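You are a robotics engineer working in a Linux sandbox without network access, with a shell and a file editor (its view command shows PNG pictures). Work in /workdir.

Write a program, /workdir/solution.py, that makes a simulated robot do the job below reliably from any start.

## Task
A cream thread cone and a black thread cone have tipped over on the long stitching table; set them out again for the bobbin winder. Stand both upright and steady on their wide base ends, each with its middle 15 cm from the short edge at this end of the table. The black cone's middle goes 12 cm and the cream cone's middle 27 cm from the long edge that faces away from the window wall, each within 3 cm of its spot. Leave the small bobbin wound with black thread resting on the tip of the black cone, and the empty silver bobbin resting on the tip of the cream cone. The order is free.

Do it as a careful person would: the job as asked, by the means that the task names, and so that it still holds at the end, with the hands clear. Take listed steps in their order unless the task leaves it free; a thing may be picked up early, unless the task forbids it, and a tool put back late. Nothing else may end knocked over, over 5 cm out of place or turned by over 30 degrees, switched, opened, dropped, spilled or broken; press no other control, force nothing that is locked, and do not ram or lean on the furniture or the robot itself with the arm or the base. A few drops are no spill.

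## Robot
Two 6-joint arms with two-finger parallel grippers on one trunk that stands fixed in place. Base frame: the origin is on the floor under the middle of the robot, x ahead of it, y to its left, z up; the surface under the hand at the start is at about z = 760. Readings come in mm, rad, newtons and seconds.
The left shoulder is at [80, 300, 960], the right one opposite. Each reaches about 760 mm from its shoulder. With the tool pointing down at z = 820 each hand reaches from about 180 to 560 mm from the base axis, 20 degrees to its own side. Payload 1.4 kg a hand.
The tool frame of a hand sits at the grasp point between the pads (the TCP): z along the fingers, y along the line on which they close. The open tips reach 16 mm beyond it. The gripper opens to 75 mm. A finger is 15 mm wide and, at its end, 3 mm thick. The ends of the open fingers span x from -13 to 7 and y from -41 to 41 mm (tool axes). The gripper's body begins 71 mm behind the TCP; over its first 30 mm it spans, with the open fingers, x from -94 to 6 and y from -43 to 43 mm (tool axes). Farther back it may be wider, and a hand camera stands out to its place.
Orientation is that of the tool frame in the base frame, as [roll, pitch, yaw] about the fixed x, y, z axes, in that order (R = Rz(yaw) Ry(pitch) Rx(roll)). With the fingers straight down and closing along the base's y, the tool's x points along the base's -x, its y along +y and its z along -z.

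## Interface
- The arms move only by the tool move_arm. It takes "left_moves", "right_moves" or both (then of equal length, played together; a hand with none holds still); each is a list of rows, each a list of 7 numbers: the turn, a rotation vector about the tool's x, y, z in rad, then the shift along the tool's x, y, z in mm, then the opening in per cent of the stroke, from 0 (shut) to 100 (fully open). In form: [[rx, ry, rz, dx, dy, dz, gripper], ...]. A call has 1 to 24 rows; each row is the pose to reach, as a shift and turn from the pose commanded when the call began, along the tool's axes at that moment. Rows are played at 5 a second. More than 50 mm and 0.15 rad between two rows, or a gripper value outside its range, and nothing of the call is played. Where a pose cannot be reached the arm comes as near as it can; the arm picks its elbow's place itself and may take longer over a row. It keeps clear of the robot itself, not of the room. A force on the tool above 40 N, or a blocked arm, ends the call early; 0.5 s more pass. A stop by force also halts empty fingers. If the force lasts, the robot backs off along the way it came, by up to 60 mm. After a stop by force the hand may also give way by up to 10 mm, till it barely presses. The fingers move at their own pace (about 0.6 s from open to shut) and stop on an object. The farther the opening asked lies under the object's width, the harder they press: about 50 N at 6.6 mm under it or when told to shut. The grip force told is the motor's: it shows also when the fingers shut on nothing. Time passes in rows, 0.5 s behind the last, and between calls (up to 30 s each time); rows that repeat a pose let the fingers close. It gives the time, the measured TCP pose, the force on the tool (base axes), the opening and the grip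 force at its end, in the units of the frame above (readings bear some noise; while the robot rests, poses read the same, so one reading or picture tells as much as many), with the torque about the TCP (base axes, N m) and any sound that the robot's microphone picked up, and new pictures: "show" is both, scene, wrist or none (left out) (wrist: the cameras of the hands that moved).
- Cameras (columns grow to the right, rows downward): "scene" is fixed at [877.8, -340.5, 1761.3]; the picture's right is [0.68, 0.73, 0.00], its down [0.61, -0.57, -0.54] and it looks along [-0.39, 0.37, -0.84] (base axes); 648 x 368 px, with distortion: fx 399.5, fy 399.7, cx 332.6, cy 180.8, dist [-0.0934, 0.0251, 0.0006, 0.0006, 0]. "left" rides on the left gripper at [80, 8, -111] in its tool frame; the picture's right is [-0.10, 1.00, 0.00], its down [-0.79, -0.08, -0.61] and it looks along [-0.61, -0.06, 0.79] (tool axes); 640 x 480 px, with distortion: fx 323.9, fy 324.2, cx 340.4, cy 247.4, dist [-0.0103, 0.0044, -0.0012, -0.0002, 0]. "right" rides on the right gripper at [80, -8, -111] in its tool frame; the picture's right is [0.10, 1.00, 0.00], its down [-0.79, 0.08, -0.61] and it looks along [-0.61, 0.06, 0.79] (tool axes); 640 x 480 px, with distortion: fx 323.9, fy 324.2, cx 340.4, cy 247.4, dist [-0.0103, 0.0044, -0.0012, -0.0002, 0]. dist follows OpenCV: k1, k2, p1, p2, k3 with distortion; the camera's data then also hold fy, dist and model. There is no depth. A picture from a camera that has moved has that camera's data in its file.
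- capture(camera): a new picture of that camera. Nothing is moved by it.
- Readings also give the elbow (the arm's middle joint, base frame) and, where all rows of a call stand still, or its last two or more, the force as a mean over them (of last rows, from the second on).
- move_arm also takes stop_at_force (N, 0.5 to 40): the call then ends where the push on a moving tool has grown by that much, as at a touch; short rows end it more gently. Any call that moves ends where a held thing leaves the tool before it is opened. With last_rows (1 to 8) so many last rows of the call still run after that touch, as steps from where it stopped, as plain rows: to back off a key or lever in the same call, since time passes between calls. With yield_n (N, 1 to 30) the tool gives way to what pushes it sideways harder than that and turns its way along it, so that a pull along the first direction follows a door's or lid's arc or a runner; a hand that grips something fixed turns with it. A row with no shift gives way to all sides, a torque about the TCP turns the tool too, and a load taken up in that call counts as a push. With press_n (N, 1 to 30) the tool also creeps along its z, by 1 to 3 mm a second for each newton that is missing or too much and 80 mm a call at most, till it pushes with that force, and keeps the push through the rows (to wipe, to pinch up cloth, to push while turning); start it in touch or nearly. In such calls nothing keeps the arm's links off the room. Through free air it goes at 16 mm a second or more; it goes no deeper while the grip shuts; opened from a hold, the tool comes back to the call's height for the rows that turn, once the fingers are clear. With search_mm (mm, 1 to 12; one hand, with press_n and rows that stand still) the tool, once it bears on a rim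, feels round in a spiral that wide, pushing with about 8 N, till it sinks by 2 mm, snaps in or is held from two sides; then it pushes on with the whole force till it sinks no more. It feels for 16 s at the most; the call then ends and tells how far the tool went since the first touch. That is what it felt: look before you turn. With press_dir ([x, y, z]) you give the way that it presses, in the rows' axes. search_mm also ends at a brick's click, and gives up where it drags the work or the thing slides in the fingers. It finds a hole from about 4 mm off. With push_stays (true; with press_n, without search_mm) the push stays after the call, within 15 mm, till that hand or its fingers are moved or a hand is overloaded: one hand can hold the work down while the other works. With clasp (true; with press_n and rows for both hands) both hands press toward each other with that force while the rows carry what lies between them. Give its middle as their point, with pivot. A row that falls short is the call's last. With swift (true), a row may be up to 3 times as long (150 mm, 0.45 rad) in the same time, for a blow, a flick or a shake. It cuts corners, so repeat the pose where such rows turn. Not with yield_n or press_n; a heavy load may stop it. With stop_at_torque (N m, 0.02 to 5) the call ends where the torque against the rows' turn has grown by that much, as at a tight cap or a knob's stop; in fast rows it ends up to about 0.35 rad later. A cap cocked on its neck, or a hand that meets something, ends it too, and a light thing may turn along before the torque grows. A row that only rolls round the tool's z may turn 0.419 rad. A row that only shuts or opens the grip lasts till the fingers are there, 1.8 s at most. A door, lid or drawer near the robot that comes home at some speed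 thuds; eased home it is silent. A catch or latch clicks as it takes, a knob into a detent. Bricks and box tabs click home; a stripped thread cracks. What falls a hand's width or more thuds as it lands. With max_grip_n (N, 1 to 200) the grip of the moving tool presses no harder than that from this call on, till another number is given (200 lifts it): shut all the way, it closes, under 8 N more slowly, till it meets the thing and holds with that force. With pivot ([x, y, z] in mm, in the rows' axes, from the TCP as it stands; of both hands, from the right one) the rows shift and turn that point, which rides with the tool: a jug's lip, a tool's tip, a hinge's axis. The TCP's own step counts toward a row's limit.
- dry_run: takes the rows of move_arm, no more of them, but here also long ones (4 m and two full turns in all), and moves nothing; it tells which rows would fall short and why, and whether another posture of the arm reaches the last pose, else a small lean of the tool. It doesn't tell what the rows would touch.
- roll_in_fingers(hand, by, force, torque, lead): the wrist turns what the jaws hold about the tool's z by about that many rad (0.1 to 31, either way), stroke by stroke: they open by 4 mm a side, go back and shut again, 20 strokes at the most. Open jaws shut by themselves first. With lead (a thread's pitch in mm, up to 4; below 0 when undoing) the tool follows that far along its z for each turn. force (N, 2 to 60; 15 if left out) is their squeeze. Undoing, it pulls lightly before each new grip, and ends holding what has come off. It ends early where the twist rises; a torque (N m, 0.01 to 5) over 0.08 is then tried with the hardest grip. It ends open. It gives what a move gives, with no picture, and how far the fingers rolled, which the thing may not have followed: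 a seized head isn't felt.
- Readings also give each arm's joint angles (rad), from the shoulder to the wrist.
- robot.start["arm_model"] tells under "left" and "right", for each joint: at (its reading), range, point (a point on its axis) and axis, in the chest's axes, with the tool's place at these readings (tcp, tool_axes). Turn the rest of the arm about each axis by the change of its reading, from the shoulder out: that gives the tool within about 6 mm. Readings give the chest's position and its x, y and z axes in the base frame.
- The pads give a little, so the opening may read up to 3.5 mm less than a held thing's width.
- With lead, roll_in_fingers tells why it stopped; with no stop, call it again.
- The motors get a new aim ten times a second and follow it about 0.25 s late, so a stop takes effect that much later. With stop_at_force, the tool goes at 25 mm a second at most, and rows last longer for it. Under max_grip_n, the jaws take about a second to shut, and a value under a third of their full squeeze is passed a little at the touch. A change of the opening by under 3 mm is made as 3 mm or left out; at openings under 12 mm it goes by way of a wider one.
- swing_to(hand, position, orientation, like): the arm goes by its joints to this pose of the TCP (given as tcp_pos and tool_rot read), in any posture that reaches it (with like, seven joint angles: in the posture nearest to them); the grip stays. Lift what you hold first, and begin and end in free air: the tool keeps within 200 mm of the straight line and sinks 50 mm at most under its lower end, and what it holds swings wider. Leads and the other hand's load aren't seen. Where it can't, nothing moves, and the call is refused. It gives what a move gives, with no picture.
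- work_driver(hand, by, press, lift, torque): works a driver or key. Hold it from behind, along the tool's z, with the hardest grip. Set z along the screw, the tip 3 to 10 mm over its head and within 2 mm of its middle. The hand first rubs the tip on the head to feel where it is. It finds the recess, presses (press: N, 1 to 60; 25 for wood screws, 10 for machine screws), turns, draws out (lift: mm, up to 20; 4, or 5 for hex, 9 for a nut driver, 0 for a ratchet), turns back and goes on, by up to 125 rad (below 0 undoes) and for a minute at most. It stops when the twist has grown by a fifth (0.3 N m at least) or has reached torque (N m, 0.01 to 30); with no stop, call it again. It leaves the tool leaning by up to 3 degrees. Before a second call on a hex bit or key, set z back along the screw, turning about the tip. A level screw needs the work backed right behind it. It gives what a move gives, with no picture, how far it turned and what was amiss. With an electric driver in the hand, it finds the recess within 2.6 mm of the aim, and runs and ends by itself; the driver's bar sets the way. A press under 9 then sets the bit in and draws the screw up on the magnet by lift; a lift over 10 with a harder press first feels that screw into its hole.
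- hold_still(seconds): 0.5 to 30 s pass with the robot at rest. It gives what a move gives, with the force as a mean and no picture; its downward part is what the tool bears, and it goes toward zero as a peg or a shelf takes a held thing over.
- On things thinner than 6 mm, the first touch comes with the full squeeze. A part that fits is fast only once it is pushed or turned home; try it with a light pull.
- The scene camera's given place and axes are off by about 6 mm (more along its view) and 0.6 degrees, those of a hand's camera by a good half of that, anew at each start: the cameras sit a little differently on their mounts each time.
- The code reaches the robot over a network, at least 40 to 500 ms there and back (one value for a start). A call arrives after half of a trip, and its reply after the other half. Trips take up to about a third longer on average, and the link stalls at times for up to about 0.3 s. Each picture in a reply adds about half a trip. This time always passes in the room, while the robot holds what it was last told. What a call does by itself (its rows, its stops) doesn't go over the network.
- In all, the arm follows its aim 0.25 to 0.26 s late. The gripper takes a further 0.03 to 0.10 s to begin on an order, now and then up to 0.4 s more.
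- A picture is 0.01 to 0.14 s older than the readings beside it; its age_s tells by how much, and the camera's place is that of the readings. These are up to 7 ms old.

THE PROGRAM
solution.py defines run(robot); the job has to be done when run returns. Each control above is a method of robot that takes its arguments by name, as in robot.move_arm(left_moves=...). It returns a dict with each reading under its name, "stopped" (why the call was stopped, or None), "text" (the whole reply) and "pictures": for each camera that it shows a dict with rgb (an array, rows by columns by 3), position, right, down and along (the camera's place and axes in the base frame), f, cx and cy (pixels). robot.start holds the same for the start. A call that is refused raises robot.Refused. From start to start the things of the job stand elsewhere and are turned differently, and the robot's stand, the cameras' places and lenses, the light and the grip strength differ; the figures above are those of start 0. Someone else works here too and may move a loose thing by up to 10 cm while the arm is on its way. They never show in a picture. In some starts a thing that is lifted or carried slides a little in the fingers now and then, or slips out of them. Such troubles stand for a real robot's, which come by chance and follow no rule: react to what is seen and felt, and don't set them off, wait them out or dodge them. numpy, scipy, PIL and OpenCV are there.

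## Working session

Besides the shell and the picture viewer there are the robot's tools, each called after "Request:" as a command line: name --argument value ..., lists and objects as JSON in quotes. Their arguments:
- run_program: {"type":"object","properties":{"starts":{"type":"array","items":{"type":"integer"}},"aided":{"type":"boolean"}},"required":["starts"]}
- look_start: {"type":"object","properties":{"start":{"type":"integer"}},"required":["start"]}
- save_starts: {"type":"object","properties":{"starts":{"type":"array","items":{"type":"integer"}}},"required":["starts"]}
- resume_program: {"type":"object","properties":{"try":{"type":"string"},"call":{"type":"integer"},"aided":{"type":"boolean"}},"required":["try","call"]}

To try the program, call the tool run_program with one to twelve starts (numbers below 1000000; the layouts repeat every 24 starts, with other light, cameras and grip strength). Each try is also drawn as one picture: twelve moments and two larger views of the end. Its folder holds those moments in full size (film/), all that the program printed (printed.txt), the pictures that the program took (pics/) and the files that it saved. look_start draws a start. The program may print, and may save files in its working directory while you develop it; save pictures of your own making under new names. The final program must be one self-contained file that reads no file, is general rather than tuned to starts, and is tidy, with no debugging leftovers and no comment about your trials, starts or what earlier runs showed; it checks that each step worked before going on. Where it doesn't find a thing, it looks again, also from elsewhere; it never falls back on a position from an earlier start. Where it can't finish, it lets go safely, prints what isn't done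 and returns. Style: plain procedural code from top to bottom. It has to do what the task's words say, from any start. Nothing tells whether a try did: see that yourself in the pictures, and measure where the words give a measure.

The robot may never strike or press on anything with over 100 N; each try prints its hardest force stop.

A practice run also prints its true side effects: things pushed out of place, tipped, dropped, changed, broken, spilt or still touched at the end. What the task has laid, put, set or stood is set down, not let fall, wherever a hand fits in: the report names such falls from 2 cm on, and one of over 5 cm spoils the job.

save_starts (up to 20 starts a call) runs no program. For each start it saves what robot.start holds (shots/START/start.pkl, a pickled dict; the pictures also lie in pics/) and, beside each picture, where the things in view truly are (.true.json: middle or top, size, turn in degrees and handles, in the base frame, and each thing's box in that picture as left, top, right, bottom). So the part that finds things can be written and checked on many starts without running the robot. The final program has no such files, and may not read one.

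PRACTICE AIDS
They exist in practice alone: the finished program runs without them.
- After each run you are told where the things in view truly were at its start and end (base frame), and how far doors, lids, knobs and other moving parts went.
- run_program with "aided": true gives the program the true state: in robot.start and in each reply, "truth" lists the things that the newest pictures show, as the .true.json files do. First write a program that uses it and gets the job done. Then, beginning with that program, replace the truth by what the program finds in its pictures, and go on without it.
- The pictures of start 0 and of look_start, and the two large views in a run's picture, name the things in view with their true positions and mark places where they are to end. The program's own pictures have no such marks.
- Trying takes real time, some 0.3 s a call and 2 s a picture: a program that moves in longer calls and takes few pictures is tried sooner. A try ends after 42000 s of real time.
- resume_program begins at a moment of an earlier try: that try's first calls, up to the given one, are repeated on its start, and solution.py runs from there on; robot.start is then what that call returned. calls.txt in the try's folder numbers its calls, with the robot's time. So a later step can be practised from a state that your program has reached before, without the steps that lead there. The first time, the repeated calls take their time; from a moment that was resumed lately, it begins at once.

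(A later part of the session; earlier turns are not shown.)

```bash
cd /workdir/dev; wc -l p*.py; awk 'length>120{print FILENAME": "FNR}' p*.py; cat build.sh
```

```text
   69 p0_head.py
  384 p1_motion.py
  319 p2_vision.py
  299 p3_find.py
  467 p4_job.py
 1538 total
p4_job.py: 101
#!/bin/bash
cd /workdir/dev
if [ "$1" = final ]; then cat p0_head.py p1_motion.py p2_vision.py p3_find.py p4_job.py > ../solution.py
else cat p0_head.py p1_motion.py p2_vision.py p3_find.py p4_job.py dbg.py > ../solution.py; fi
python3 -m py_compile ../solution.py && wc -l ../solution.py; rm -rf ../__pycache__
```

```bash
cd /workdir/dev; cat p0_head.py p1_motion.py
```

```text
"""Stand two tipped thread cones on their spots and rest a bobbin on the tip of each.

Lengths are in mm and angles in rad, in the robot's base frame unless said otherwise.
"""
from itertools import product
from types import SimpleNamespace

import cv2
import numpy as np
from scipy import ndimage
from scipy.spatial.distance import cdist
from scipy.spatial.transform import Rotation

UP = np.array([0.0, 0.0, 1.0])
TABLE_Z = 760.0
TABLE_WIDTH = 600.0

# Places on the table: distance from the short edge, distance from the long edge away from the window.
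SPOTS = {"black": (150.0, 120.0), "cream": (150.0, 270.0)}
RAIL_POST = (100.0, 557.0)
RAIL_HEIGHT = 450.0
CONE_OF = {"wound": "black", "empty": "cream"}
TITLES = {"black": "black cone", "cream": "cream cone", "wound": "wound bobbin", "empty": "empty bobbin"}

# Outlines of the round things: (height above the middle, radius), from the foot to the top.
CONE = np.array([(-62.5, 32.7), (-57.5, 32.2), (45.5, 22.2), (51.5, 10.8), (62.5, 10.8)])
CROWNED_CONE = np.vstack([CONE, (62.5, 12.1), (74.0, 12.1)])
SOME_BOBBIN = np.array([(-5.75, 12.1), (5.75, 12.1)])
BOBBINS = {
    "wound": np.array([(-5.5, 11.5), (-4.5, 11.5), (-4.5, 10.3), (4.5, 10.3), (4.5, 11.5), (5.5, 11.5)]),
    "empty": np.array([(-6.0, 12.9), (-4.8, 12.9), (-4.8, 4.0), (4.8, 4.0), (4.8, 12.9), (6.0, 12.9)]),
}
LYING_TILT = np.radians(96.0)
LYING_HEIGHT = 27.0
BOBBIN_IN_TOOL = np.array([1.0, 0.0, 11.0])
BETWEEN_BOBBINS = 23.9  # held, the wound bobbin reads narrower than this and the empty one wider

# The least share of an outline that has to lie on a picture's edges: for a find, where a thing is expected,
# for a bobbin on a tip, and for a cone in the scene camera's picture, in a hand or standing free.
FIRST_MATCH = 0.44
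CONE_MATCH = 0.36
BOBBIN_MATCH = 0.28
TIP_MATCH = 0.47
HELD_MATCH = 0.3
FREE_MATCH = 0.22
SIDE_LOOSENESS = np.array([15.0, 15.0, 10.0, 0.08, 0.08, 0.2])

LOOKING_SIDES = (0.2, 0.8, -0.5)  # headings; the window's glare is least in the first
WIDE_LOOKS = (110.0, 280.0, 420.0)  # distances from the short edge
AMPLE_ROOM = 5.0
MOST_ATTEMPTS = 8

SIDE = {"left": 1.0, "right": -1.0}
OTHER_HAND = {"left": "right", "right": "left"}
STROKE = 75.0
JOINT_LOW = np.array([-1.6, -0.9, 0.42, -1.48, -1.3, -1.98])
JOINT_HIGH = np.array([1.6, 2.0, 2.85, 1.48, 1.3, 1.98])
LOOSE_ELBOW = 0.8  # stretched beyond this, the arm sways
ELBOW_BERTH = 31.0  # the elbow is wider than the links; the rail gets this much more room from them
SEEMING_TILT = 0.14  # a level thing may seem tilted by so much, since the hand is not turned quite as it reads
JOINT_FRICTION = np.array([0.004, 0.011, 0.009, 0.005, 0.007, 0.005])

# A round thing has a shape, a centre and an axis; one that was fitted to a picture also has a score and a merit.
Thing = SimpleNamespace


class Setback(Exception):
    """A step did not work; the robot has to look again before it goes on."""


# ---------------------------------------------------------------- geometry of the arms

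def unit(v):
    return v / np.maximum(np.linalg.norm(v, axis=-1, keepdims=True), 1e-9)


def level_distance(a, b):
    return np.linalg.norm((a - b)[..., :2], axis=-1)


def turn(axis, angle):
    """The rotation about the x, y or z axis."""
    i, j = {"x": (1, 2), "y": (2, 0), "z": (0, 1)}[axis]
    matrix = np.eye(3)
    matrix[i, i] = matrix[j, j] = np.cos(angle)
    matrix[j, i] = np.sin(angle)
    matrix[i, j] = -matrix[j, i]
    return matrix


def tool_axes(heading, lean):
    """Fingers down, their tips leaning towards the heading; the jaws close along a level line."""
    return turn("z", heading) @ turn("y", np.pi - lean)


def heading_of(axes):
    return np.arctan2(-axes[0, 1], axes[1, 1])


def lean_of(axes):
    return np.arccos(np.clip(-axes[2, 2], -1.0, 1.0))


def arm_foot(hand):
    return np.array([60.0, 300.0 * SIDE[hand], 960.0])


def bearing(hand, place):
    return np.arctan2(place[1] - arm_foot(hand)[1], place[0] - arm_foot(hand)[0])


def arm_points(hand, q):
    """Shoulder, elbow, end of the forearm, wrist motor and TCP, and the tool's axes, at these joint angles."""
    swing = turn("z", q[0])
    pitch = swing @ turn("y", q[1] + q[2] + q[3])
    axes = pitch @ turn("x", q[4]) @ turn("z", q[5])
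    shoulder = arm_foot(hand) + swing @ [20.0, 0.0, 0.0]
    elbow = shoulder + swing @ turn("y", q[1]) @ [0.0, 0.0, 264.0]
    forearm = elbow + swing @ turn("y", q[1] + q[2]) @ [-60.0, 0.0, 245.0]
    wrist = forearm + pitch @ [0.0, 0.0, 74.0]
    return shoulder, elbow, forearm, wrist + pitch @ [-55.0, 0.0, 0.0], wrist + axes @ [44.0, 0.0, 166.3], axes


def pose_at(hand, q):
    return arm_points(hand, q)[-2:]


def joints_for(hand, place, axes):
    """Joint angles for a pose of the tool; a pose that is too far gives the stretched arm."""
    wrist = place - axes @ [44.0, 0.0, 166.3] - arm_foot(hand)
    swing = np.arctan2(wrist[1], wrist[0])
    rest = turn("z", -swing) @ axes
    pitch = np.arctan2(rest[0, 2], rest[2, 2]) % (2 * np.pi)
    out = np.hypot(wrist[0], wrist[1]) - 20.0 - 74.0 * np.sin(pitch)
    up = wrist[2] - 74.0 * np.cos(pitch)
    upper, fore = 264.0, np.hypot(60.0, 245.0)
    bend = np.arccos(np.clip((out ** 2 + up ** 2 - upper ** 2 - fore ** 2) / (2 * upper * fore), -1, 1))
    shoulder = np.arctan2(out, up) - np.arctan2(fore * np.sin(bend), upper + fore * np.cos(bend))
    elbow = bend + np.arctan2(60.0, 245.0)
    return np.array([swing, shoulder, elbow, pitch - shoulder - elbow,
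                     -np.arcsin(np.clip(rest[1, 2], -1, 1)), np.arctan2(rest[1, 0], rest[1, 1])])


def in_range(q, spare=0.0):
    return bool(np.all(q >= JOINT_LOW + spare) and np.all(q <= JOINT_HIGH - spare))


def drawn_in(hand, place, axes, elbow):
    """This place, or one a little nearer to the arm's foot where the elbow would be stretched beyond this angle."""
    inward = unit((arm_foot(hand) - place + axes @ [44.0, 0.0, 166.3]) * [1, 1, 0])
    for shift in np.arange(15.0):
        if joints_for(hand, place + shift * inward, axes)[2] >= elbow:
            break
    return place + shift * inward


# ---------------------------------------------------------------- clearance; every body is a set of balls (x, y, z, r)

FINGER_BALLS = np.array([(4, 1.5, 13, 3), (-6, 1.5, 13, 3), (1, 3, -4, 6), (-14, 3, -4, 6), (-4, 8, -27, 11),
                         (-28, 8, -29, 11), (-9, 14, -54, 16), (-44, 14, -58, 16), (-78, 14, -64, 16)])
HAND_BALLS = np.array([(-20, 22, -86, 27), (-20, -22, -86, 27), (-68, 22, -86, 27), (-68, -22, -86, 27),
                       (-44, 0, -125, 34), (-44, 0, -166, 36), (10, 0, -111, 12), (45, 0, -111, 14),
                       (84, 0, -114, 23)])
CROSSBAR_BALLS = np.array([(122, y, 830, 55) for y in range(-420, 421, 35)])


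def balls(centres, radius):
    centres = np.atleast_2d(centres)
    return np.column_stack([centres, np.broadcast_to(radius, len(centres))])


def thing_balls(thing):
    if thing.shape is CONE:
        return balls(thing.centre + np.outer([-50, -25, 5, 32, 53], thing.axis), [34, 30, 27, 24, 13])
    return balls(thing.centre - 6.0 * thing.axis, 14.0)


def hand_balls(place, axes, opening):
    finger = FINGER_BALLS + [0, opening / 2, 0, 0]
    parts = np.vstack([finger, finger * [1, -1, 1, 1], HAND_BALLS])
    return balls(place + parts[:, :3] @ axes.T, parts[:, 3])


def arm_balls(hand, q, opening):
    shoulder, elbow, forearm, motor, place, axes = arm_points(hand, q)
    links = np.vstack([np.linspace(shoulder, elbow, 6), np.linspace(elbow, forearm, 8)[1:], motor])
    return np.vstack([hand_balls(place, axes, opening), balls(links, 42.0)])


def gap(some, others):
    if len(others) == 0:
        return np.inf
    return (cdist(some[:, :3], others[:, :3]) - some[:, 3:] - others[:, 3]).min()


def placed(thing, place, axes):
    """A thing given in the tool's frame, as it lies in the base frame."""
    return Thing(shape=thing.shape, centre=place + axes @ thing.centre, axis=axes @ thing.axis)


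def in_tool(thing, place, axes):
    return placed(thing, -axes.T @ place, axes.T)


def lowest(thing):
    slope = np.hypot(thing.axis[0], thing.axis[1])
    return thing.centre[2] + np.min(thing.shape[:, 0] * thing.axis[2] - thing.shape[:, 1] * slope)


def on_table(job, along, across, height=0.0):
    return job.corner + np.stack(np.broadcast_arrays(along, across, height), -1) @ job.table_axes


def table_margin(job, places):
    """How far inside the table's edges these places lie."""
    along, across, _ = np.moveaxis((places - job.corner) @ job.table_axes.T, -1, 0)
    return np.minimum(along, np.minimum(across, TABLE_WIDTH - across))


def spot(job, name):
    """Where the middle of this cone is to stand."""
    return on_table(job, *SPOTS[name], CONE[-1, 0])


def stands(thing):
    return thing.axis[2] > 0.9


def seat_on(cone):
    """Where the middle of a bobbin is when it rests on this cone's tip."""
    return cone.centre + (CONE[-1, 0] + 5.8) * cone.axis


def is_crowned(job, name):
    """Whether this is a cone that bears its bobbin, which then has no note of its own."""
    return name in map(CONE_OF.get, job.done)


def obstacles(job, hand, but=()):
    """All that this arm has to keep off: the trunk, the other arm at its rest, the clutter and the job's things."""
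    other = OTHER_HAND[hand]
    things = {name: thing for name, thing in job.things.items() if name not in but}
    return np.vstack([CROSSBAR_BALLS, arm_balls(other, joints_for(other, *rest_pose(job, other)), STROKE),
                      *job.clutter.values(), *map(thing_balls, things.values()),
                      *(balls(seat_on(things[name]), 14.0) for name in things if is_crowned(job, name))])


def clearance(job, hand, q, opening, around, load=None):
    """The least distance of the arm and its load from the table, the rail, its own upper arm and the balls around."""
    body = arm_balls(hand, q, opening)
    fingers = 2 * len(FINGER_BALLS)
    gripper, links = np.split(body, [fingers + len(HAND_BALLS)])
    if load is not None:
        gripper = np.vstack([gripper, thing_balls(placed(load, *pose_at(hand, q)))])
    return min(np.min(body[fingers:, 2] - body[fingers:, 3]) - TABLE_Z, gap(np.vstack([gripper, links]), around),
               gap(gripper, job.rail), 3.0 * (gap(links, job.rail) - ELBOW_BERTH), gap(gripper, links[:6]) - 15.0)


def room_at(job, hand, places, axes, opening, around, load=None):
    """The least clearance with the tool at these places; -inf where the arm does not reach."""
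    postures = [joints_for(hand, place, axes) for place in places]
    if not all(in_range(q, 0.04) for q in postures):
        return -np.inf
    return min(clearance(job, hand, q, opening, around, load) for q in postures)


def effort(job, hand, place, axes):
    """A cost for going to a pose from the present one, and for stretching the arm."""
    q = joints_for(hand, place, axes)
    return 0.3 * np.abs(q - joints_for(hand, *job.aim[hand])).max() + 5.0 * max(LOOSE_ELBOW - q[2], 0.0)


# ---------------------------------------------------------------- moving

def read_pose(job, hand):
    return (np.array(job.reply[hand + "_tcp_pos"]),
            Rotation.from_euler("xyz", job.reply[hand + "_tool_rot"]).as_matrix())


def take_new_aim(job, hand):
    """After a call that ended early the commanded pose is unknown: command the present one afresh."""
    place, axes = read_pose(job, hand)
    job.aim[hand] = (place, axes)
    try:
        job.reply = job.robot.swing_to(hand=hand, position=place.tolist(), orientation=job.reply[hand + "_tool_rot"],
                                       like=job.reply[hand + "_joint angles"])
    except job.robot.Refused:
        job.reply = job.robot.hold_still(seconds=0.5)


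def eased(rows):
    """These rows and three more, so that the soft arm starts and stops gently."""
    count = len(rows) + 3
    speeds = np.minimum(np.minimum(np.arange(count), np.arange(count)[::-1]) + 1, 4)
    at = np.cumsum(speeds) / speeds.sum() * len(rows)
    return np.column_stack([np.interp(at, np.arange(len(rows) + 1), np.r_[0.0, column]) for column in rows.T])


def follow(job, hand, poses, pace=30.0, **options):
    """Move the tool through these poses, by at most pace mm a row."""
    steps = [job.aim[hand]]
    for place, axes in poses:
        start, start_axes = steps[-1]
        spin = Rotation.from_matrix(start_axes.T @ axes).as_rotvec()
        count = int(max(np.linalg.norm(place - start) / pace, np.linalg.norm(spin) / 0.13)) + 1
        steps += [(start + (place - start) * share, start_axes @ Rotation.from_rotvec(spin * share).as_matrix())
                  for share in np.arange(1, count + 1) / count]
    for numbers in np.array_split(np.arange(1, len(steps)), (len(steps) + 19) // 21):
        (start, start_axes), part = job.aim[hand], [steps[number] for number in numbers]
        rows = np.array([np.r_[Rotation.from_matrix(start_axes.T @ axes).as_rotvec(), start_axes.T @ (place - start)]
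                         for place, axes in part])
        rows = [[*row, 100.0 * job.opening[hand] / STROKE] for row in (eased(rows) if len(rows) > 2 else rows).tolist()]
        job.reply = job.robot.move_arm(**{hand + "_moves": rows}, **options)
        job.aim[hand] = part[-1]
        if job.reply["stopped"] or "out of reach" in job.reply["text"]:
            reason = job.reply["stopped"] or "out of reach"
            take_new_aim(job, hand)
            raise Setback(f"the {hand} arm stopped: {reason}")
        if "leant on" in job.reply["text"]:
            job.rail = job.rail + [0, 0, 0, 2.0]
            raise Setback(f"the {hand} arm touches something")


def against_friction(hand, q_from, q_to, lead=JOINT_FRICTION):
    """The command that brings the sticky joints from one posture right up to another."""
    return pose_at(hand, q_to + lead * np.clip((q_to - q_from) / 0.003, -1, 1))


def glide(job, hand, place, axes, pace=12.0, within=None):
    """A straight move; with `within` it is corrected till the reading is that near."""
    place = drawn_in(hand, place, axes, JOINT_LOW[2] + 0.05)
    goal = joints_for(hand, place, axes)
    if not in_range(goal, -0.035):
        raise Setback(f"the {hand} arm does not reach")
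    q = joints_for(hand, *read_pose(job, hand))
    follow(job, hand, [against_friction(hand, q, goal)], pace)
    for _ in range(4):
        if within is None or np.linalg.norm(read_pose(job, hand)[0] - place) < within:
            break
        q = joints_for(hand, *read_pose(job, hand))
        strain = (joints_for(hand, *job.aim[hand]) - q) * np.sign(goal - q)
        lead = np.clip(strain, 0.4 * JOINT_FRICTION, 2.0 * JOINT_FRICTION)
        follow(job, hand, [against_friction(hand, q, goal, lead)], pace)


def height_over_table(job, hand, q):
    place, axes = pose_at(hand, q)
    body = hand_balls(place, axes, job.opening[hand])
    low = np.min(body[:, 2] - body[:, 3])
    if job.load[hand] is not None:
        low = min(low, lowest(placed(job.load[hand], place, axes)))
    return low - TABLE_Z


def route(job, hand, place, axes):
    """Postures up to this pose that keep clear, no higher over the table than is needed; else None."""
    def room(q):
        return clearance(job, hand, q, job.opening[hand], around, job.load[hand])

    def at_height(q, height):
        for _ in range(3):
            radius = np.linalg.norm((pose_at(hand, q)[0] - arm_foot(hand))[:2])
            q = q - np.array([0, 1, 0, 0, 0, 0]) * (height - height_over_table(job, hand, q)) / radius
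        return q

    def between(a, b):
        length = np.linalg.norm(pose_at(hand, a)[0] - pose_at(hand, b)[0])
        return list(np.linspace(a, b, int(max(length / 24.0, np.abs(a - b).max() / 0.11)) + 2)[1:])

    start = np.clip(joints_for(hand, *job.aim[hand]), JOINT_LOW - 0.04, JOINT_HIGH + 0.04)
    goal, around = joints_for(hand, place, axes), obstacles(job, hand)
    wanted = min(22.0, room(start) - 2.0, room(goal) - 2.0)
    ends = [height_over_table(job, hand, q) for q in (start, goal)]
    folded = (start + goal) / 2 + [0, -0.4, 0.4, 0, 0, 0]
    tried = []
    for vias in ([start, goal], [start, np.clip(folded, JOINT_LOW, JOINT_HIGH), goal]):
        line = [start] + [q for a, b in zip(vias, vias[1:]) for q in between(a, b)]
        for level in (0.0, 45.0, 85.0, 120.0, 160.0, 200.0):
            heights = np.maximum(np.linspace(*ends, len(line)), level)
            middle = [at_height(q, height) for q, height in zip(line, heights)]
            path = between(start, middle[0])[:-1] + middle + between(middle[-1], goal)
            least = min(room(q) if in_range(q, -0.05) else -np.inf for q in path)
            if least >= wanted:
                return path
            tried.append((least, path))
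    least, path = max(tried, key=lambda entry: entry[0])
    return path if least > min(wanted, 6.0) - 2.0 else None


def go_along(job, hand, path):
    last = against_friction(hand, path[max(len(path) - 4, 0)], path[-1])
    follow(job, hand, [pose_at(hand, q) for q in path[:-1]] + [last], pace=40.0)


def travel(job, hand, place, axes):
    """Bring the tool to a pose in free air, round or over what is in the way."""
    path = route(job, hand, place, axes)
    if path is None:
        raise Setback(f"there is no clear way for the {hand} arm")
    go_along(job, hand, path)


def set_fingers(job, hand, opening, **options):
    job.opening[hand] = opening
    follow(job, hand, [job.aim[hand]] * 2, **options)


def relax(job, hand):
    """Command the pose that the tool has, so that it neither presses nor springs when it lets go."""
    follow(job, hand, [read_pose(job, hand)])


def touch_down(job, hand, place, axes):
    """Lower the tool to a pose and on in small steps, till the soft arm stays behind because it touches."""
    height = np.inf
    for depth in (3.0, 9.0, 15.0, 21.0, 27.0):
        glide(job, hand, place - depth * UP, axes, pace=7.0)
        before, height = height, read_pose(job, hand)[0][2]
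        if height > max(before - 2.0, place[2] - depth + 5.0):
            return
    raise Setback("nothing was there to bear on")


def rise(job, hand, height):
    """Go up, as far towards this height as the arm reaches."""
    place, axes = read_pose(job, hand)
    elbow = min(joints_for(hand, place, axes)[2], LOOSE_ELBOW)
    for step in np.arange(height, 0.0, -5.0):
        above = drawn_in(hand, place + step * UP, axes, elbow)
        if in_range(joints_for(hand, above, axes), -0.03):
            break
    glide(job, hand, above, axes)


def rest_pose(job, hand):
    """Drawn back out of the scene camera's view of the table."""
    return job.rest[hand], tool_axes(bearing(hand, job.rest[hand]), 0.0)


def park(job, hand, shift=np.zeros(3)):
    place, axes = rest_pose(job, hand)
    if np.linalg.norm(job.aim[hand][0] - place - shift) > 20.0:
        travel(job, hand, place + shift, axes)


def park_both(job):
    for hand in SIDE:
        park(job, hand)


def make_way(job, hand):
    """One arm works at a time."""
    park(job, OTHER_HAND[hand])
```

```bash
cd /workdir/dev; cat p4_job.py | head -330
```

```text
# ---------------------------------------------------------------- choosing how to take and put down

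def favoured_side(job, name):
    """Each new attempt comes from another side."""
    return LOOKING_SIDES[job.attempts[name] % len(LOOKING_SIDES)]


def grasps(thing, side):
    """The ways to take a thing: cost, place of the TCP, axes of the tool and opening of the fingers."""
    all_round = np.radians(np.arange(-180, 180, 8))
    if thing.shape is not CONE:
        table_tilt = Rotation.from_rotvec(np.cross(UP, thing.axis)).as_matrix()
        for heading, lean, opening in product(all_round, np.radians((15, 23, 30, 38, 45, 49)), (48.0, 38.0)):
            axes = table_tilt @ tool_axes(heading, lean)
            cost = 1.2 * lean + 0.4 * abs(heading - side) - opening / 30
            yield cost, thing.centre - axes @ BOBBIN_IN_TOOL, axes, opening
    elif stands(thing):
        for heading, lean in product(all_round, np.radians((15, 30))):
            yield lean + 0.4 * abs(heading - side), thing.centre + 20.0 * thing.axis, tool_axes(heading, lean), STROKE
    else:
        to_base = np.arctan2(-thing.axis[1], -thing.axis[0])
        for flip, lean, skew, roll, opening in product((0.0, np.pi), np.radians(np.arange(-45, 46, 15)),
                                                       (0.0, -0.14, 0.14), (0.0, -0.3, 0.3), (STROKE, 66.0)):
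            axes = Rotation.from_rotvec(roll * thing.axis).as_matrix() @ tool_axes(to_base + flip + skew, lean)
            cost = 0.5 * abs(lean - 0.8) + 2.0 * abs(skew) + 1.5 * abs(roll) - opening / 30
            yield cost, thing.centre + 14.0 * thing.axis + (3.0 + 12.0 * abs(roll)) * UP, axes, opening


def back_off(thing, axes):
    """From the grasp to where the hand hovers over a thing and sees it."""
    if thing.shape is not CONE:
        return 32.0 * UP - 14.0 * axes[:, 2]
    return 60.0 * UP - 20.0 * axes[:, 2] if stands(thing) else 40.0 * UP - 40.0 * axes[:, 2]


def least_room(job, name):
    """The clearance that is asked for; a thing that proves hard to get at is given less."""
    return max(AMPLE_ROOM - 4.0 * job.attempts[name], -8.0)


def free_places(job, hand, name, height):
    """Places out of the way, first those that are handy for this arm and have much room."""
    along, across = np.meshgrid(np.arange(70.0, 340.0, 45.0), np.arange(70.0, 480.0, 45.0))
    places = on_table(job, along.ravel(), across.ravel(), height)
    keep_off = [spot(job, other) for other in SPOTS] + [on_table(job, *RAIL_POST)]
    keep_off += [thing.centre for other, thing in job.things.items() if other != name]
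    apart = np.min([level_distance(places, place) for place in keep_off], axis=0)
    costs = np.square((level_distance(places, arm_foot(hand)) - 410.0) / 130) - np.minimum(apart, 170.0) / 40
    return [places[k] for k in np.argsort(costs) if apart[k] > 125.0]


def releases(job, hand, name, load, axes, errand, least, headroom):
    """Poses of the tool that put its load down for this errand with at least this room: the best for each place.

    The errands are "spot" for a cone, "tip" for a bobbin, and "aside" for either, much as it is turned.
    """
    if load.shape is not CONE:
        axes = axes @ turn("y", max(lean_of(axes) - np.radians(45.0), 0.0))  # keeps the camera off the table
    axis, but = axes @ load.axis, [name]
    if errand != "aside":
        tilt = max(np.arccos(min(axis[2], 1.0)) - (SEEMING_TILT if errand == "tip" else 0.0), 0.0)
        axes = Rotation.from_rotvec(unit(np.cross(axis, UP)) * tilt).as_matrix() @ axes
    if errand == "aside":
        goals = free_places(job, hand, name, -lowest(Thing(shape=load.shape, centre=np.zeros(3), axis=axis)))
    elif errand == "spot":
        goals = [spot(job, name)]
    elif CONE_OF[name] in job.done and lean_of(axes) < np.radians(35.0):
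        goals, but = [seat_on(job.things[CONE_OF[name]])], [name, CONE_OF[name]]
    else:
        return
    around = obstacles(job, hand, but) + [0, 0, 0, 12.0 if errand == "aside" else 0.0]
    opening = STROKE if load.shape is CONE else 48.0
    for centre in goals:
        options = []
        for spin in np.radians(np.arange(0, 360, 8)):
            turned = turn("z", spin) @ axes
            place, pointing = centre - turned @ load.centre, turned @ load.axis
            room = room_at(job, hand, place + np.outer([0.0, 0.6, 1.0], headroom * UP), turned, opening, around, load)
            if room > least:
                if pointing[2] < 0.5:
                    askew = 3.0 * abs(np.arctan2(-pointing[1], -pointing[0]) - bearing(hand, centre))
                else:
                    askew = 0.4 * abs(heading_of(turned))
                options.append((askew - min(room, 30.0) / 20, place, turned))
        if options:
            yield min(options, key=lambda option: option[0])[1:]


def plan_grasp(job, name, errands):
    """The best grasp of a thing for the first of these errands that can be done, with ample room if there is."""
    thing, least, options = job.things[name], least_room(job, name), []
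    for hand in SIDE:
        around = obstacles(job, hand, [name])
        for cost, place, axes, opening in grasps(thing, favoured_side(job, name)):
            way = [place + share * back_off(thing, axes) for share in (0.0, 0.4, 1.0)]
            room = room_at(job, hand, way, axes, opening, around)
            if room > least:
                cost += effort(job, hand, place, axes) - min(room, 10.0) / 15 - min(room, 25.0) / 40
                options.append(SimpleNamespace(cost=cost, room=room, hand=hand, place=place, axes=axes, opening=opening))
    for least, errand in product(sorted({AMPLE_ROOM, least}, reverse=True), errands):
        tried = set()
        for grasp in sorted((grasp for grasp in options if grasp.room > least), key=lambda grasp: grasp.cost):
            load = in_tool(thing, grasp.place, grasp.axes)
            sort = (grasp.hand, round(np.arctan2(load.axis[0], load.axis[2]) / 0.12))
            if sort not in tried and any(releases(job, grasp.hand, name, load, grasp.axes, errand, least, 60.0)):
                return grasp
            tried.add(sort)
    for other in neighbours(job, name) - job.done:
        forget(job, other)
    raise Setback(f"there is no room to take the {TITLES[name]}")


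# ---------------------------------------------------------------- taking and putting down

def forget(job, name):
    job.done.discard(name)
    if name in job.things:
        job.last_seen[name] = job.things.pop(name).centre


def neighbours(job, name):
    """The names of this thing and of those near it."""
    return {other for other, thing in job.things.items() if level_distance(thing.centre, job.things[name].centre) < 150}


def sight_again(job, view, name, radius):
    """Bring the note of a thing up to date from this picture."""
    thing = sight(view, job.things[name], radius)
    if thing is None:
        forget(job, name)
        raise Setback(f"the {TITLES[name]} is not where it was")
    job.things[name] = thing
    return thing


def hover_over(job, name, errands):
    """Bring a hand over a thing, first high and then low, planning anew till what it sees agrees with its plan."""
    hand = None
    for count in range(6):
        grasp, before = plan_grasp(job, name, errands), job.things[name]
        if grasp.hand != hand:
            hand = grasp.hand
            view = look_at(job, before.centre, heading_of(grasp.axes), 140.0, [hand])
            if view is not None and name not in take_in(job, view):
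                sight_again(job, view, name, 60.0)
            continue
        make_way(job, hand)
        job.opening[hand] = grasp.opening
        travel(job, hand, grasp.place + back_off(before, grasp.axes), grasp.axes)
        view = look(job, hand)
        for other in neighbours(job, name) - {name}:
            job.things[other] = sight(view, job.things[other], 25.0) or job.things[other]
        thing = sight_again(job, view, name, 35.0)
        grasp.place = grasp.place + thing.centre - before.centre
        room = room_at(job, hand, [grasp.place], grasp.axes, grasp.opening, obstacles(job, hand, [name]))
        if (level_distance(thing.centre, before.centre) < 22.0 and room > least_room(job, name) - count
                and (thing.shape is not CONE or thing.axis @ before.axis > np.cos(0.12))):
            return grasp
    raise Setback(f"the {TITLES[name]} is somewhere else at each look")


def reach_round(job, name, grasp):
    """Lower the open fingers round a thing, till their camera shows it between them; a bobbin's go onto the table."""
    hand, axes, thing = grasp.hand, grasp.axes, job.things[name]
    offset, is_cone = grasp.place - thing.centre, thing.shape is CONE
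    job.opening[hand] = grasp.opening
    for count in range(5):
        glide(job, hand, thing.centre + offset + 0.45 * back_off(thing, axes), axes, within=4.0)
        if count == 0:
            thing = sight_again(job, look(job, hand), name, 20.0)
        if is_cone:
            glide(job, hand, thing.centre + offset, axes, within=4.0)
        else:
            touch_down(job, hand, thing.centre + offset, axes)
        view, (place, reached) = look(job, hand), read_pose(job, hand)
        thing = sight_again(job, view, name, 20.0)
        if thing.shape is SOME_BOBBIN:  # its size is not known, but it rests where the fingers touch
            end = FINGER_END + [0, grasp.opening / 2, 0]
            touch = min(place + np.vstack([end, end * [1, -1, 1]]) @ reached.T, key=thing.axis.dot)
            thing.centre = onto_plane(view, thing.centre, touch + SOME_BOBBIN[-1, 0] * thing.axis, thing.axis)
        miss = np.abs(turn("z", -heading_of(axes)) @ (thing.centre + offset - place))
        if np.all(miss < ([12.0, 8.0, 15.0] if is_cone else [4.0 + 0.5 * count, 6.0, 6.0 + count])):
            return thing
    raise Setback(f"the fingers do not get round the {TITLES[name]}")


def name_by_feel(job, name, width):
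    """Which bobbin is in the fingers; if it is the other one, their notes change places."""
    felt = "empty" if width > BETWEEN_BOBBINS else "wound"
    if felt == name or felt in job.done:
        return name
    for notes in (job.things, job.last_seen):
        notes.pop(name, None)
        if felt in notes:
            notes[name] = notes.pop(felt)
    return felt


def pick_up(job, name, errands):
    """Take a thing and lift it a little; gives the hand that holds it."""
    grasp = hover_over(job, name, errands)
    hand, thing, is_cone = grasp.hand, reach_round(job, name, grasp), name in SPOTS
    relax(job, hand)
    forget(job, name)
    set_fingers(job, hand, 0.0, max_grip_n=40.0 if is_cone else 20.0)
    width = job.reply[hand + "_opening"]
    if not (40.0 < width < 62.0 if is_cone else 20.0 < width < 28.0):
        raise Setback(f"the fingers missed the {TITLES[name]}")
    job.held = name if is_cone else name_by_feel(job, name, width)
    load = in_tool(thing, *read_pose(job, hand))
    job.load[hand] = Thing(shape=BOBBINS.get(job.held, CONE), centre=load.centre * [1, 0, 1], axis=load.axis)
    rise(job, hand, 45.0 if is_cone else 28.0)
    check_load(job, hand)
    return hand


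def check_load(job, hand):
    """Make sure that the load is still held, and see how it sits in the fingers now; gives the picture."""
    if job.reply[hand + "_opening"] < 10.0:
        raise Setback(f"the {TITLES[job.held]} has slipped out")
    view, (place, axes) = look(job, hand), read_pose(job, hand)
    load, loose = placed(job.load[hand], place, axes), np.array([6.0, 6.0, 6.0, 0.1, 0.1, 0.1])
    fits = [fit(view, load, loose)]
    if fits[0].score < 0.5:
        step = 4.0 if load.shape is CONE else 2.0
        swung = Rotation.from_rotvec(np.outer(np.arange(-0.5, 0.51, 0.1), axes[:, 1])).apply(load.axis)
        fits += search(view, load.shape, grid_round(load.centre, 5 * step, step, axes.T[::2]), swung, step, 2, loose)
    fits[0].score += 0.05
    seen = max(fits, key=lambda thing: thing.score)
    if seen.score > CONE_MATCH:
        job.load[hand] = in_tool(seen, place, axes)
    return view


def carry(job, hand, errand):
    """Bring the load over its place for this errand; gives the pose that puts it down, or None if there is none."""
    least, headroom = least_room(job, job.held) - 4.0, 45.0 if job.held in SPOTS else 35.0
    for place, axes in releases(job, hand, job.held, job.load[hand], job.aim[hand][1], errand, least, headroom):
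        path = route(job, hand, place + headroom * UP, axes)
        if path is not None:
            go_along(job, hand, path)
            check_load(job, hand)
            return place, axes
    return None


def let_go(job, hand):
    """Open the fingers round what has been set down, and lift them off it."""
    relax(job, hand)
    thing = placed(job.load[hand], *read_pose(job, hand))
    is_cone = thing.shape is CONE
    job.things[job.held] = thing if is_cone else Thing(shape=SOME_BOBBIN, centre=thing.centre, axis=UP)
    job.held = job.load[hand] = None
    set_fingers(job, hand, STROKE if is_cone else 48.0)
    rise(job, hand, 80.0 if is_cone else 40.0)


def lower_to_table(job, hand):
    place, axes = read_pose(job, hand)
    place = place - (lowest(placed(job.load[hand], place, axes)) - TABLE_Z) * UP
    touch_down(job, hand, place, axes)


def put_aside(job, hand):
    if carry(job, hand, "aside") is None:
        raise Setback(f"there is no free place for the {TITLES[job.held]}")
    lower_to_table(job, hand)
    let_go(job, hand)


def recover(job):
    """After a setback: set down what is still held, free the fingers and lift the hands."""
    def set_down_here(job, hand):
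        lower_to_table(job, hand)
        let_go(job, hand)

    def draw_back(job, hand):
        if job.opening[hand] == 0.0 and job.reply[hand + "_opening"] > 10.0:
            set_fingers(job, hand, min(job.reply[hand + "_opening"] + 20.0, STROKE))
        job.load[hand] = None
        if read_pose(job, hand)[0][2] < TABLE_Z + 135.0:
            rise(job, hand, 60.0)

    for hand, step in product(SIDE, (put_aside, set_down_here, draw_back)):
        if job.load[hand] is not None and job.reply[hand + "_opening"] < 10.0:
            job.last_seen[job.held] = read_pose(job, hand)[0] * [1, 1, 0] + TABLE_Z * UP
            job.load[hand] = None
        if step is draw_back or job.load[hand] is not None:
            try:
                step(job, hand)
            except Setback as trouble:
                print(f"While drawing back: {trouble}.")
    job.held = None


# ---------------------------------------------------------------- the job

def off_spot(job, name, cone):
    return level_distance(cone.centre, spot(job, name))


def check_cone(job, name, hand=None):
    """See from a hand that a cone stands, and that it is the right one."""
    for view in views_of(job, name, hand):
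        cone = sight(view, job.things[name], 60.0)
        if cone is not None and stands(cone) and cone_name(view, cone) in (name, None):
            job.things[name] = cone
            return
    forget(job, name)
    raise Setback(f"the {TITLES[name]} does not stand where it was put")


def check_spot(job, name, allowed):
    """A standing cone is done when the scene camera shows it on its spot; if that cannot, the hand's word counts."""
    park_both(job)
    job.done.discard(name)
    seen = align_with_scene(job, name, job.things[name])
    miss = off_spot(job, name, job.things[name])
    if miss > (allowed if seen else 2 * allowed):
        raise Setback(f"the {TITLES[name]} stands {miss:.0f} mm off its spot")
    job.done.add(name)


def check_bobbin(job, name, hand=None):
    """A bobbin is done when a hand's camera shows it well on its cone's tip."""
    stood = False
    for view in views_of(job, CONE_OF[name], hand):
        cone = sight(view, job.things[CONE_OF[name]], 60.0)
```

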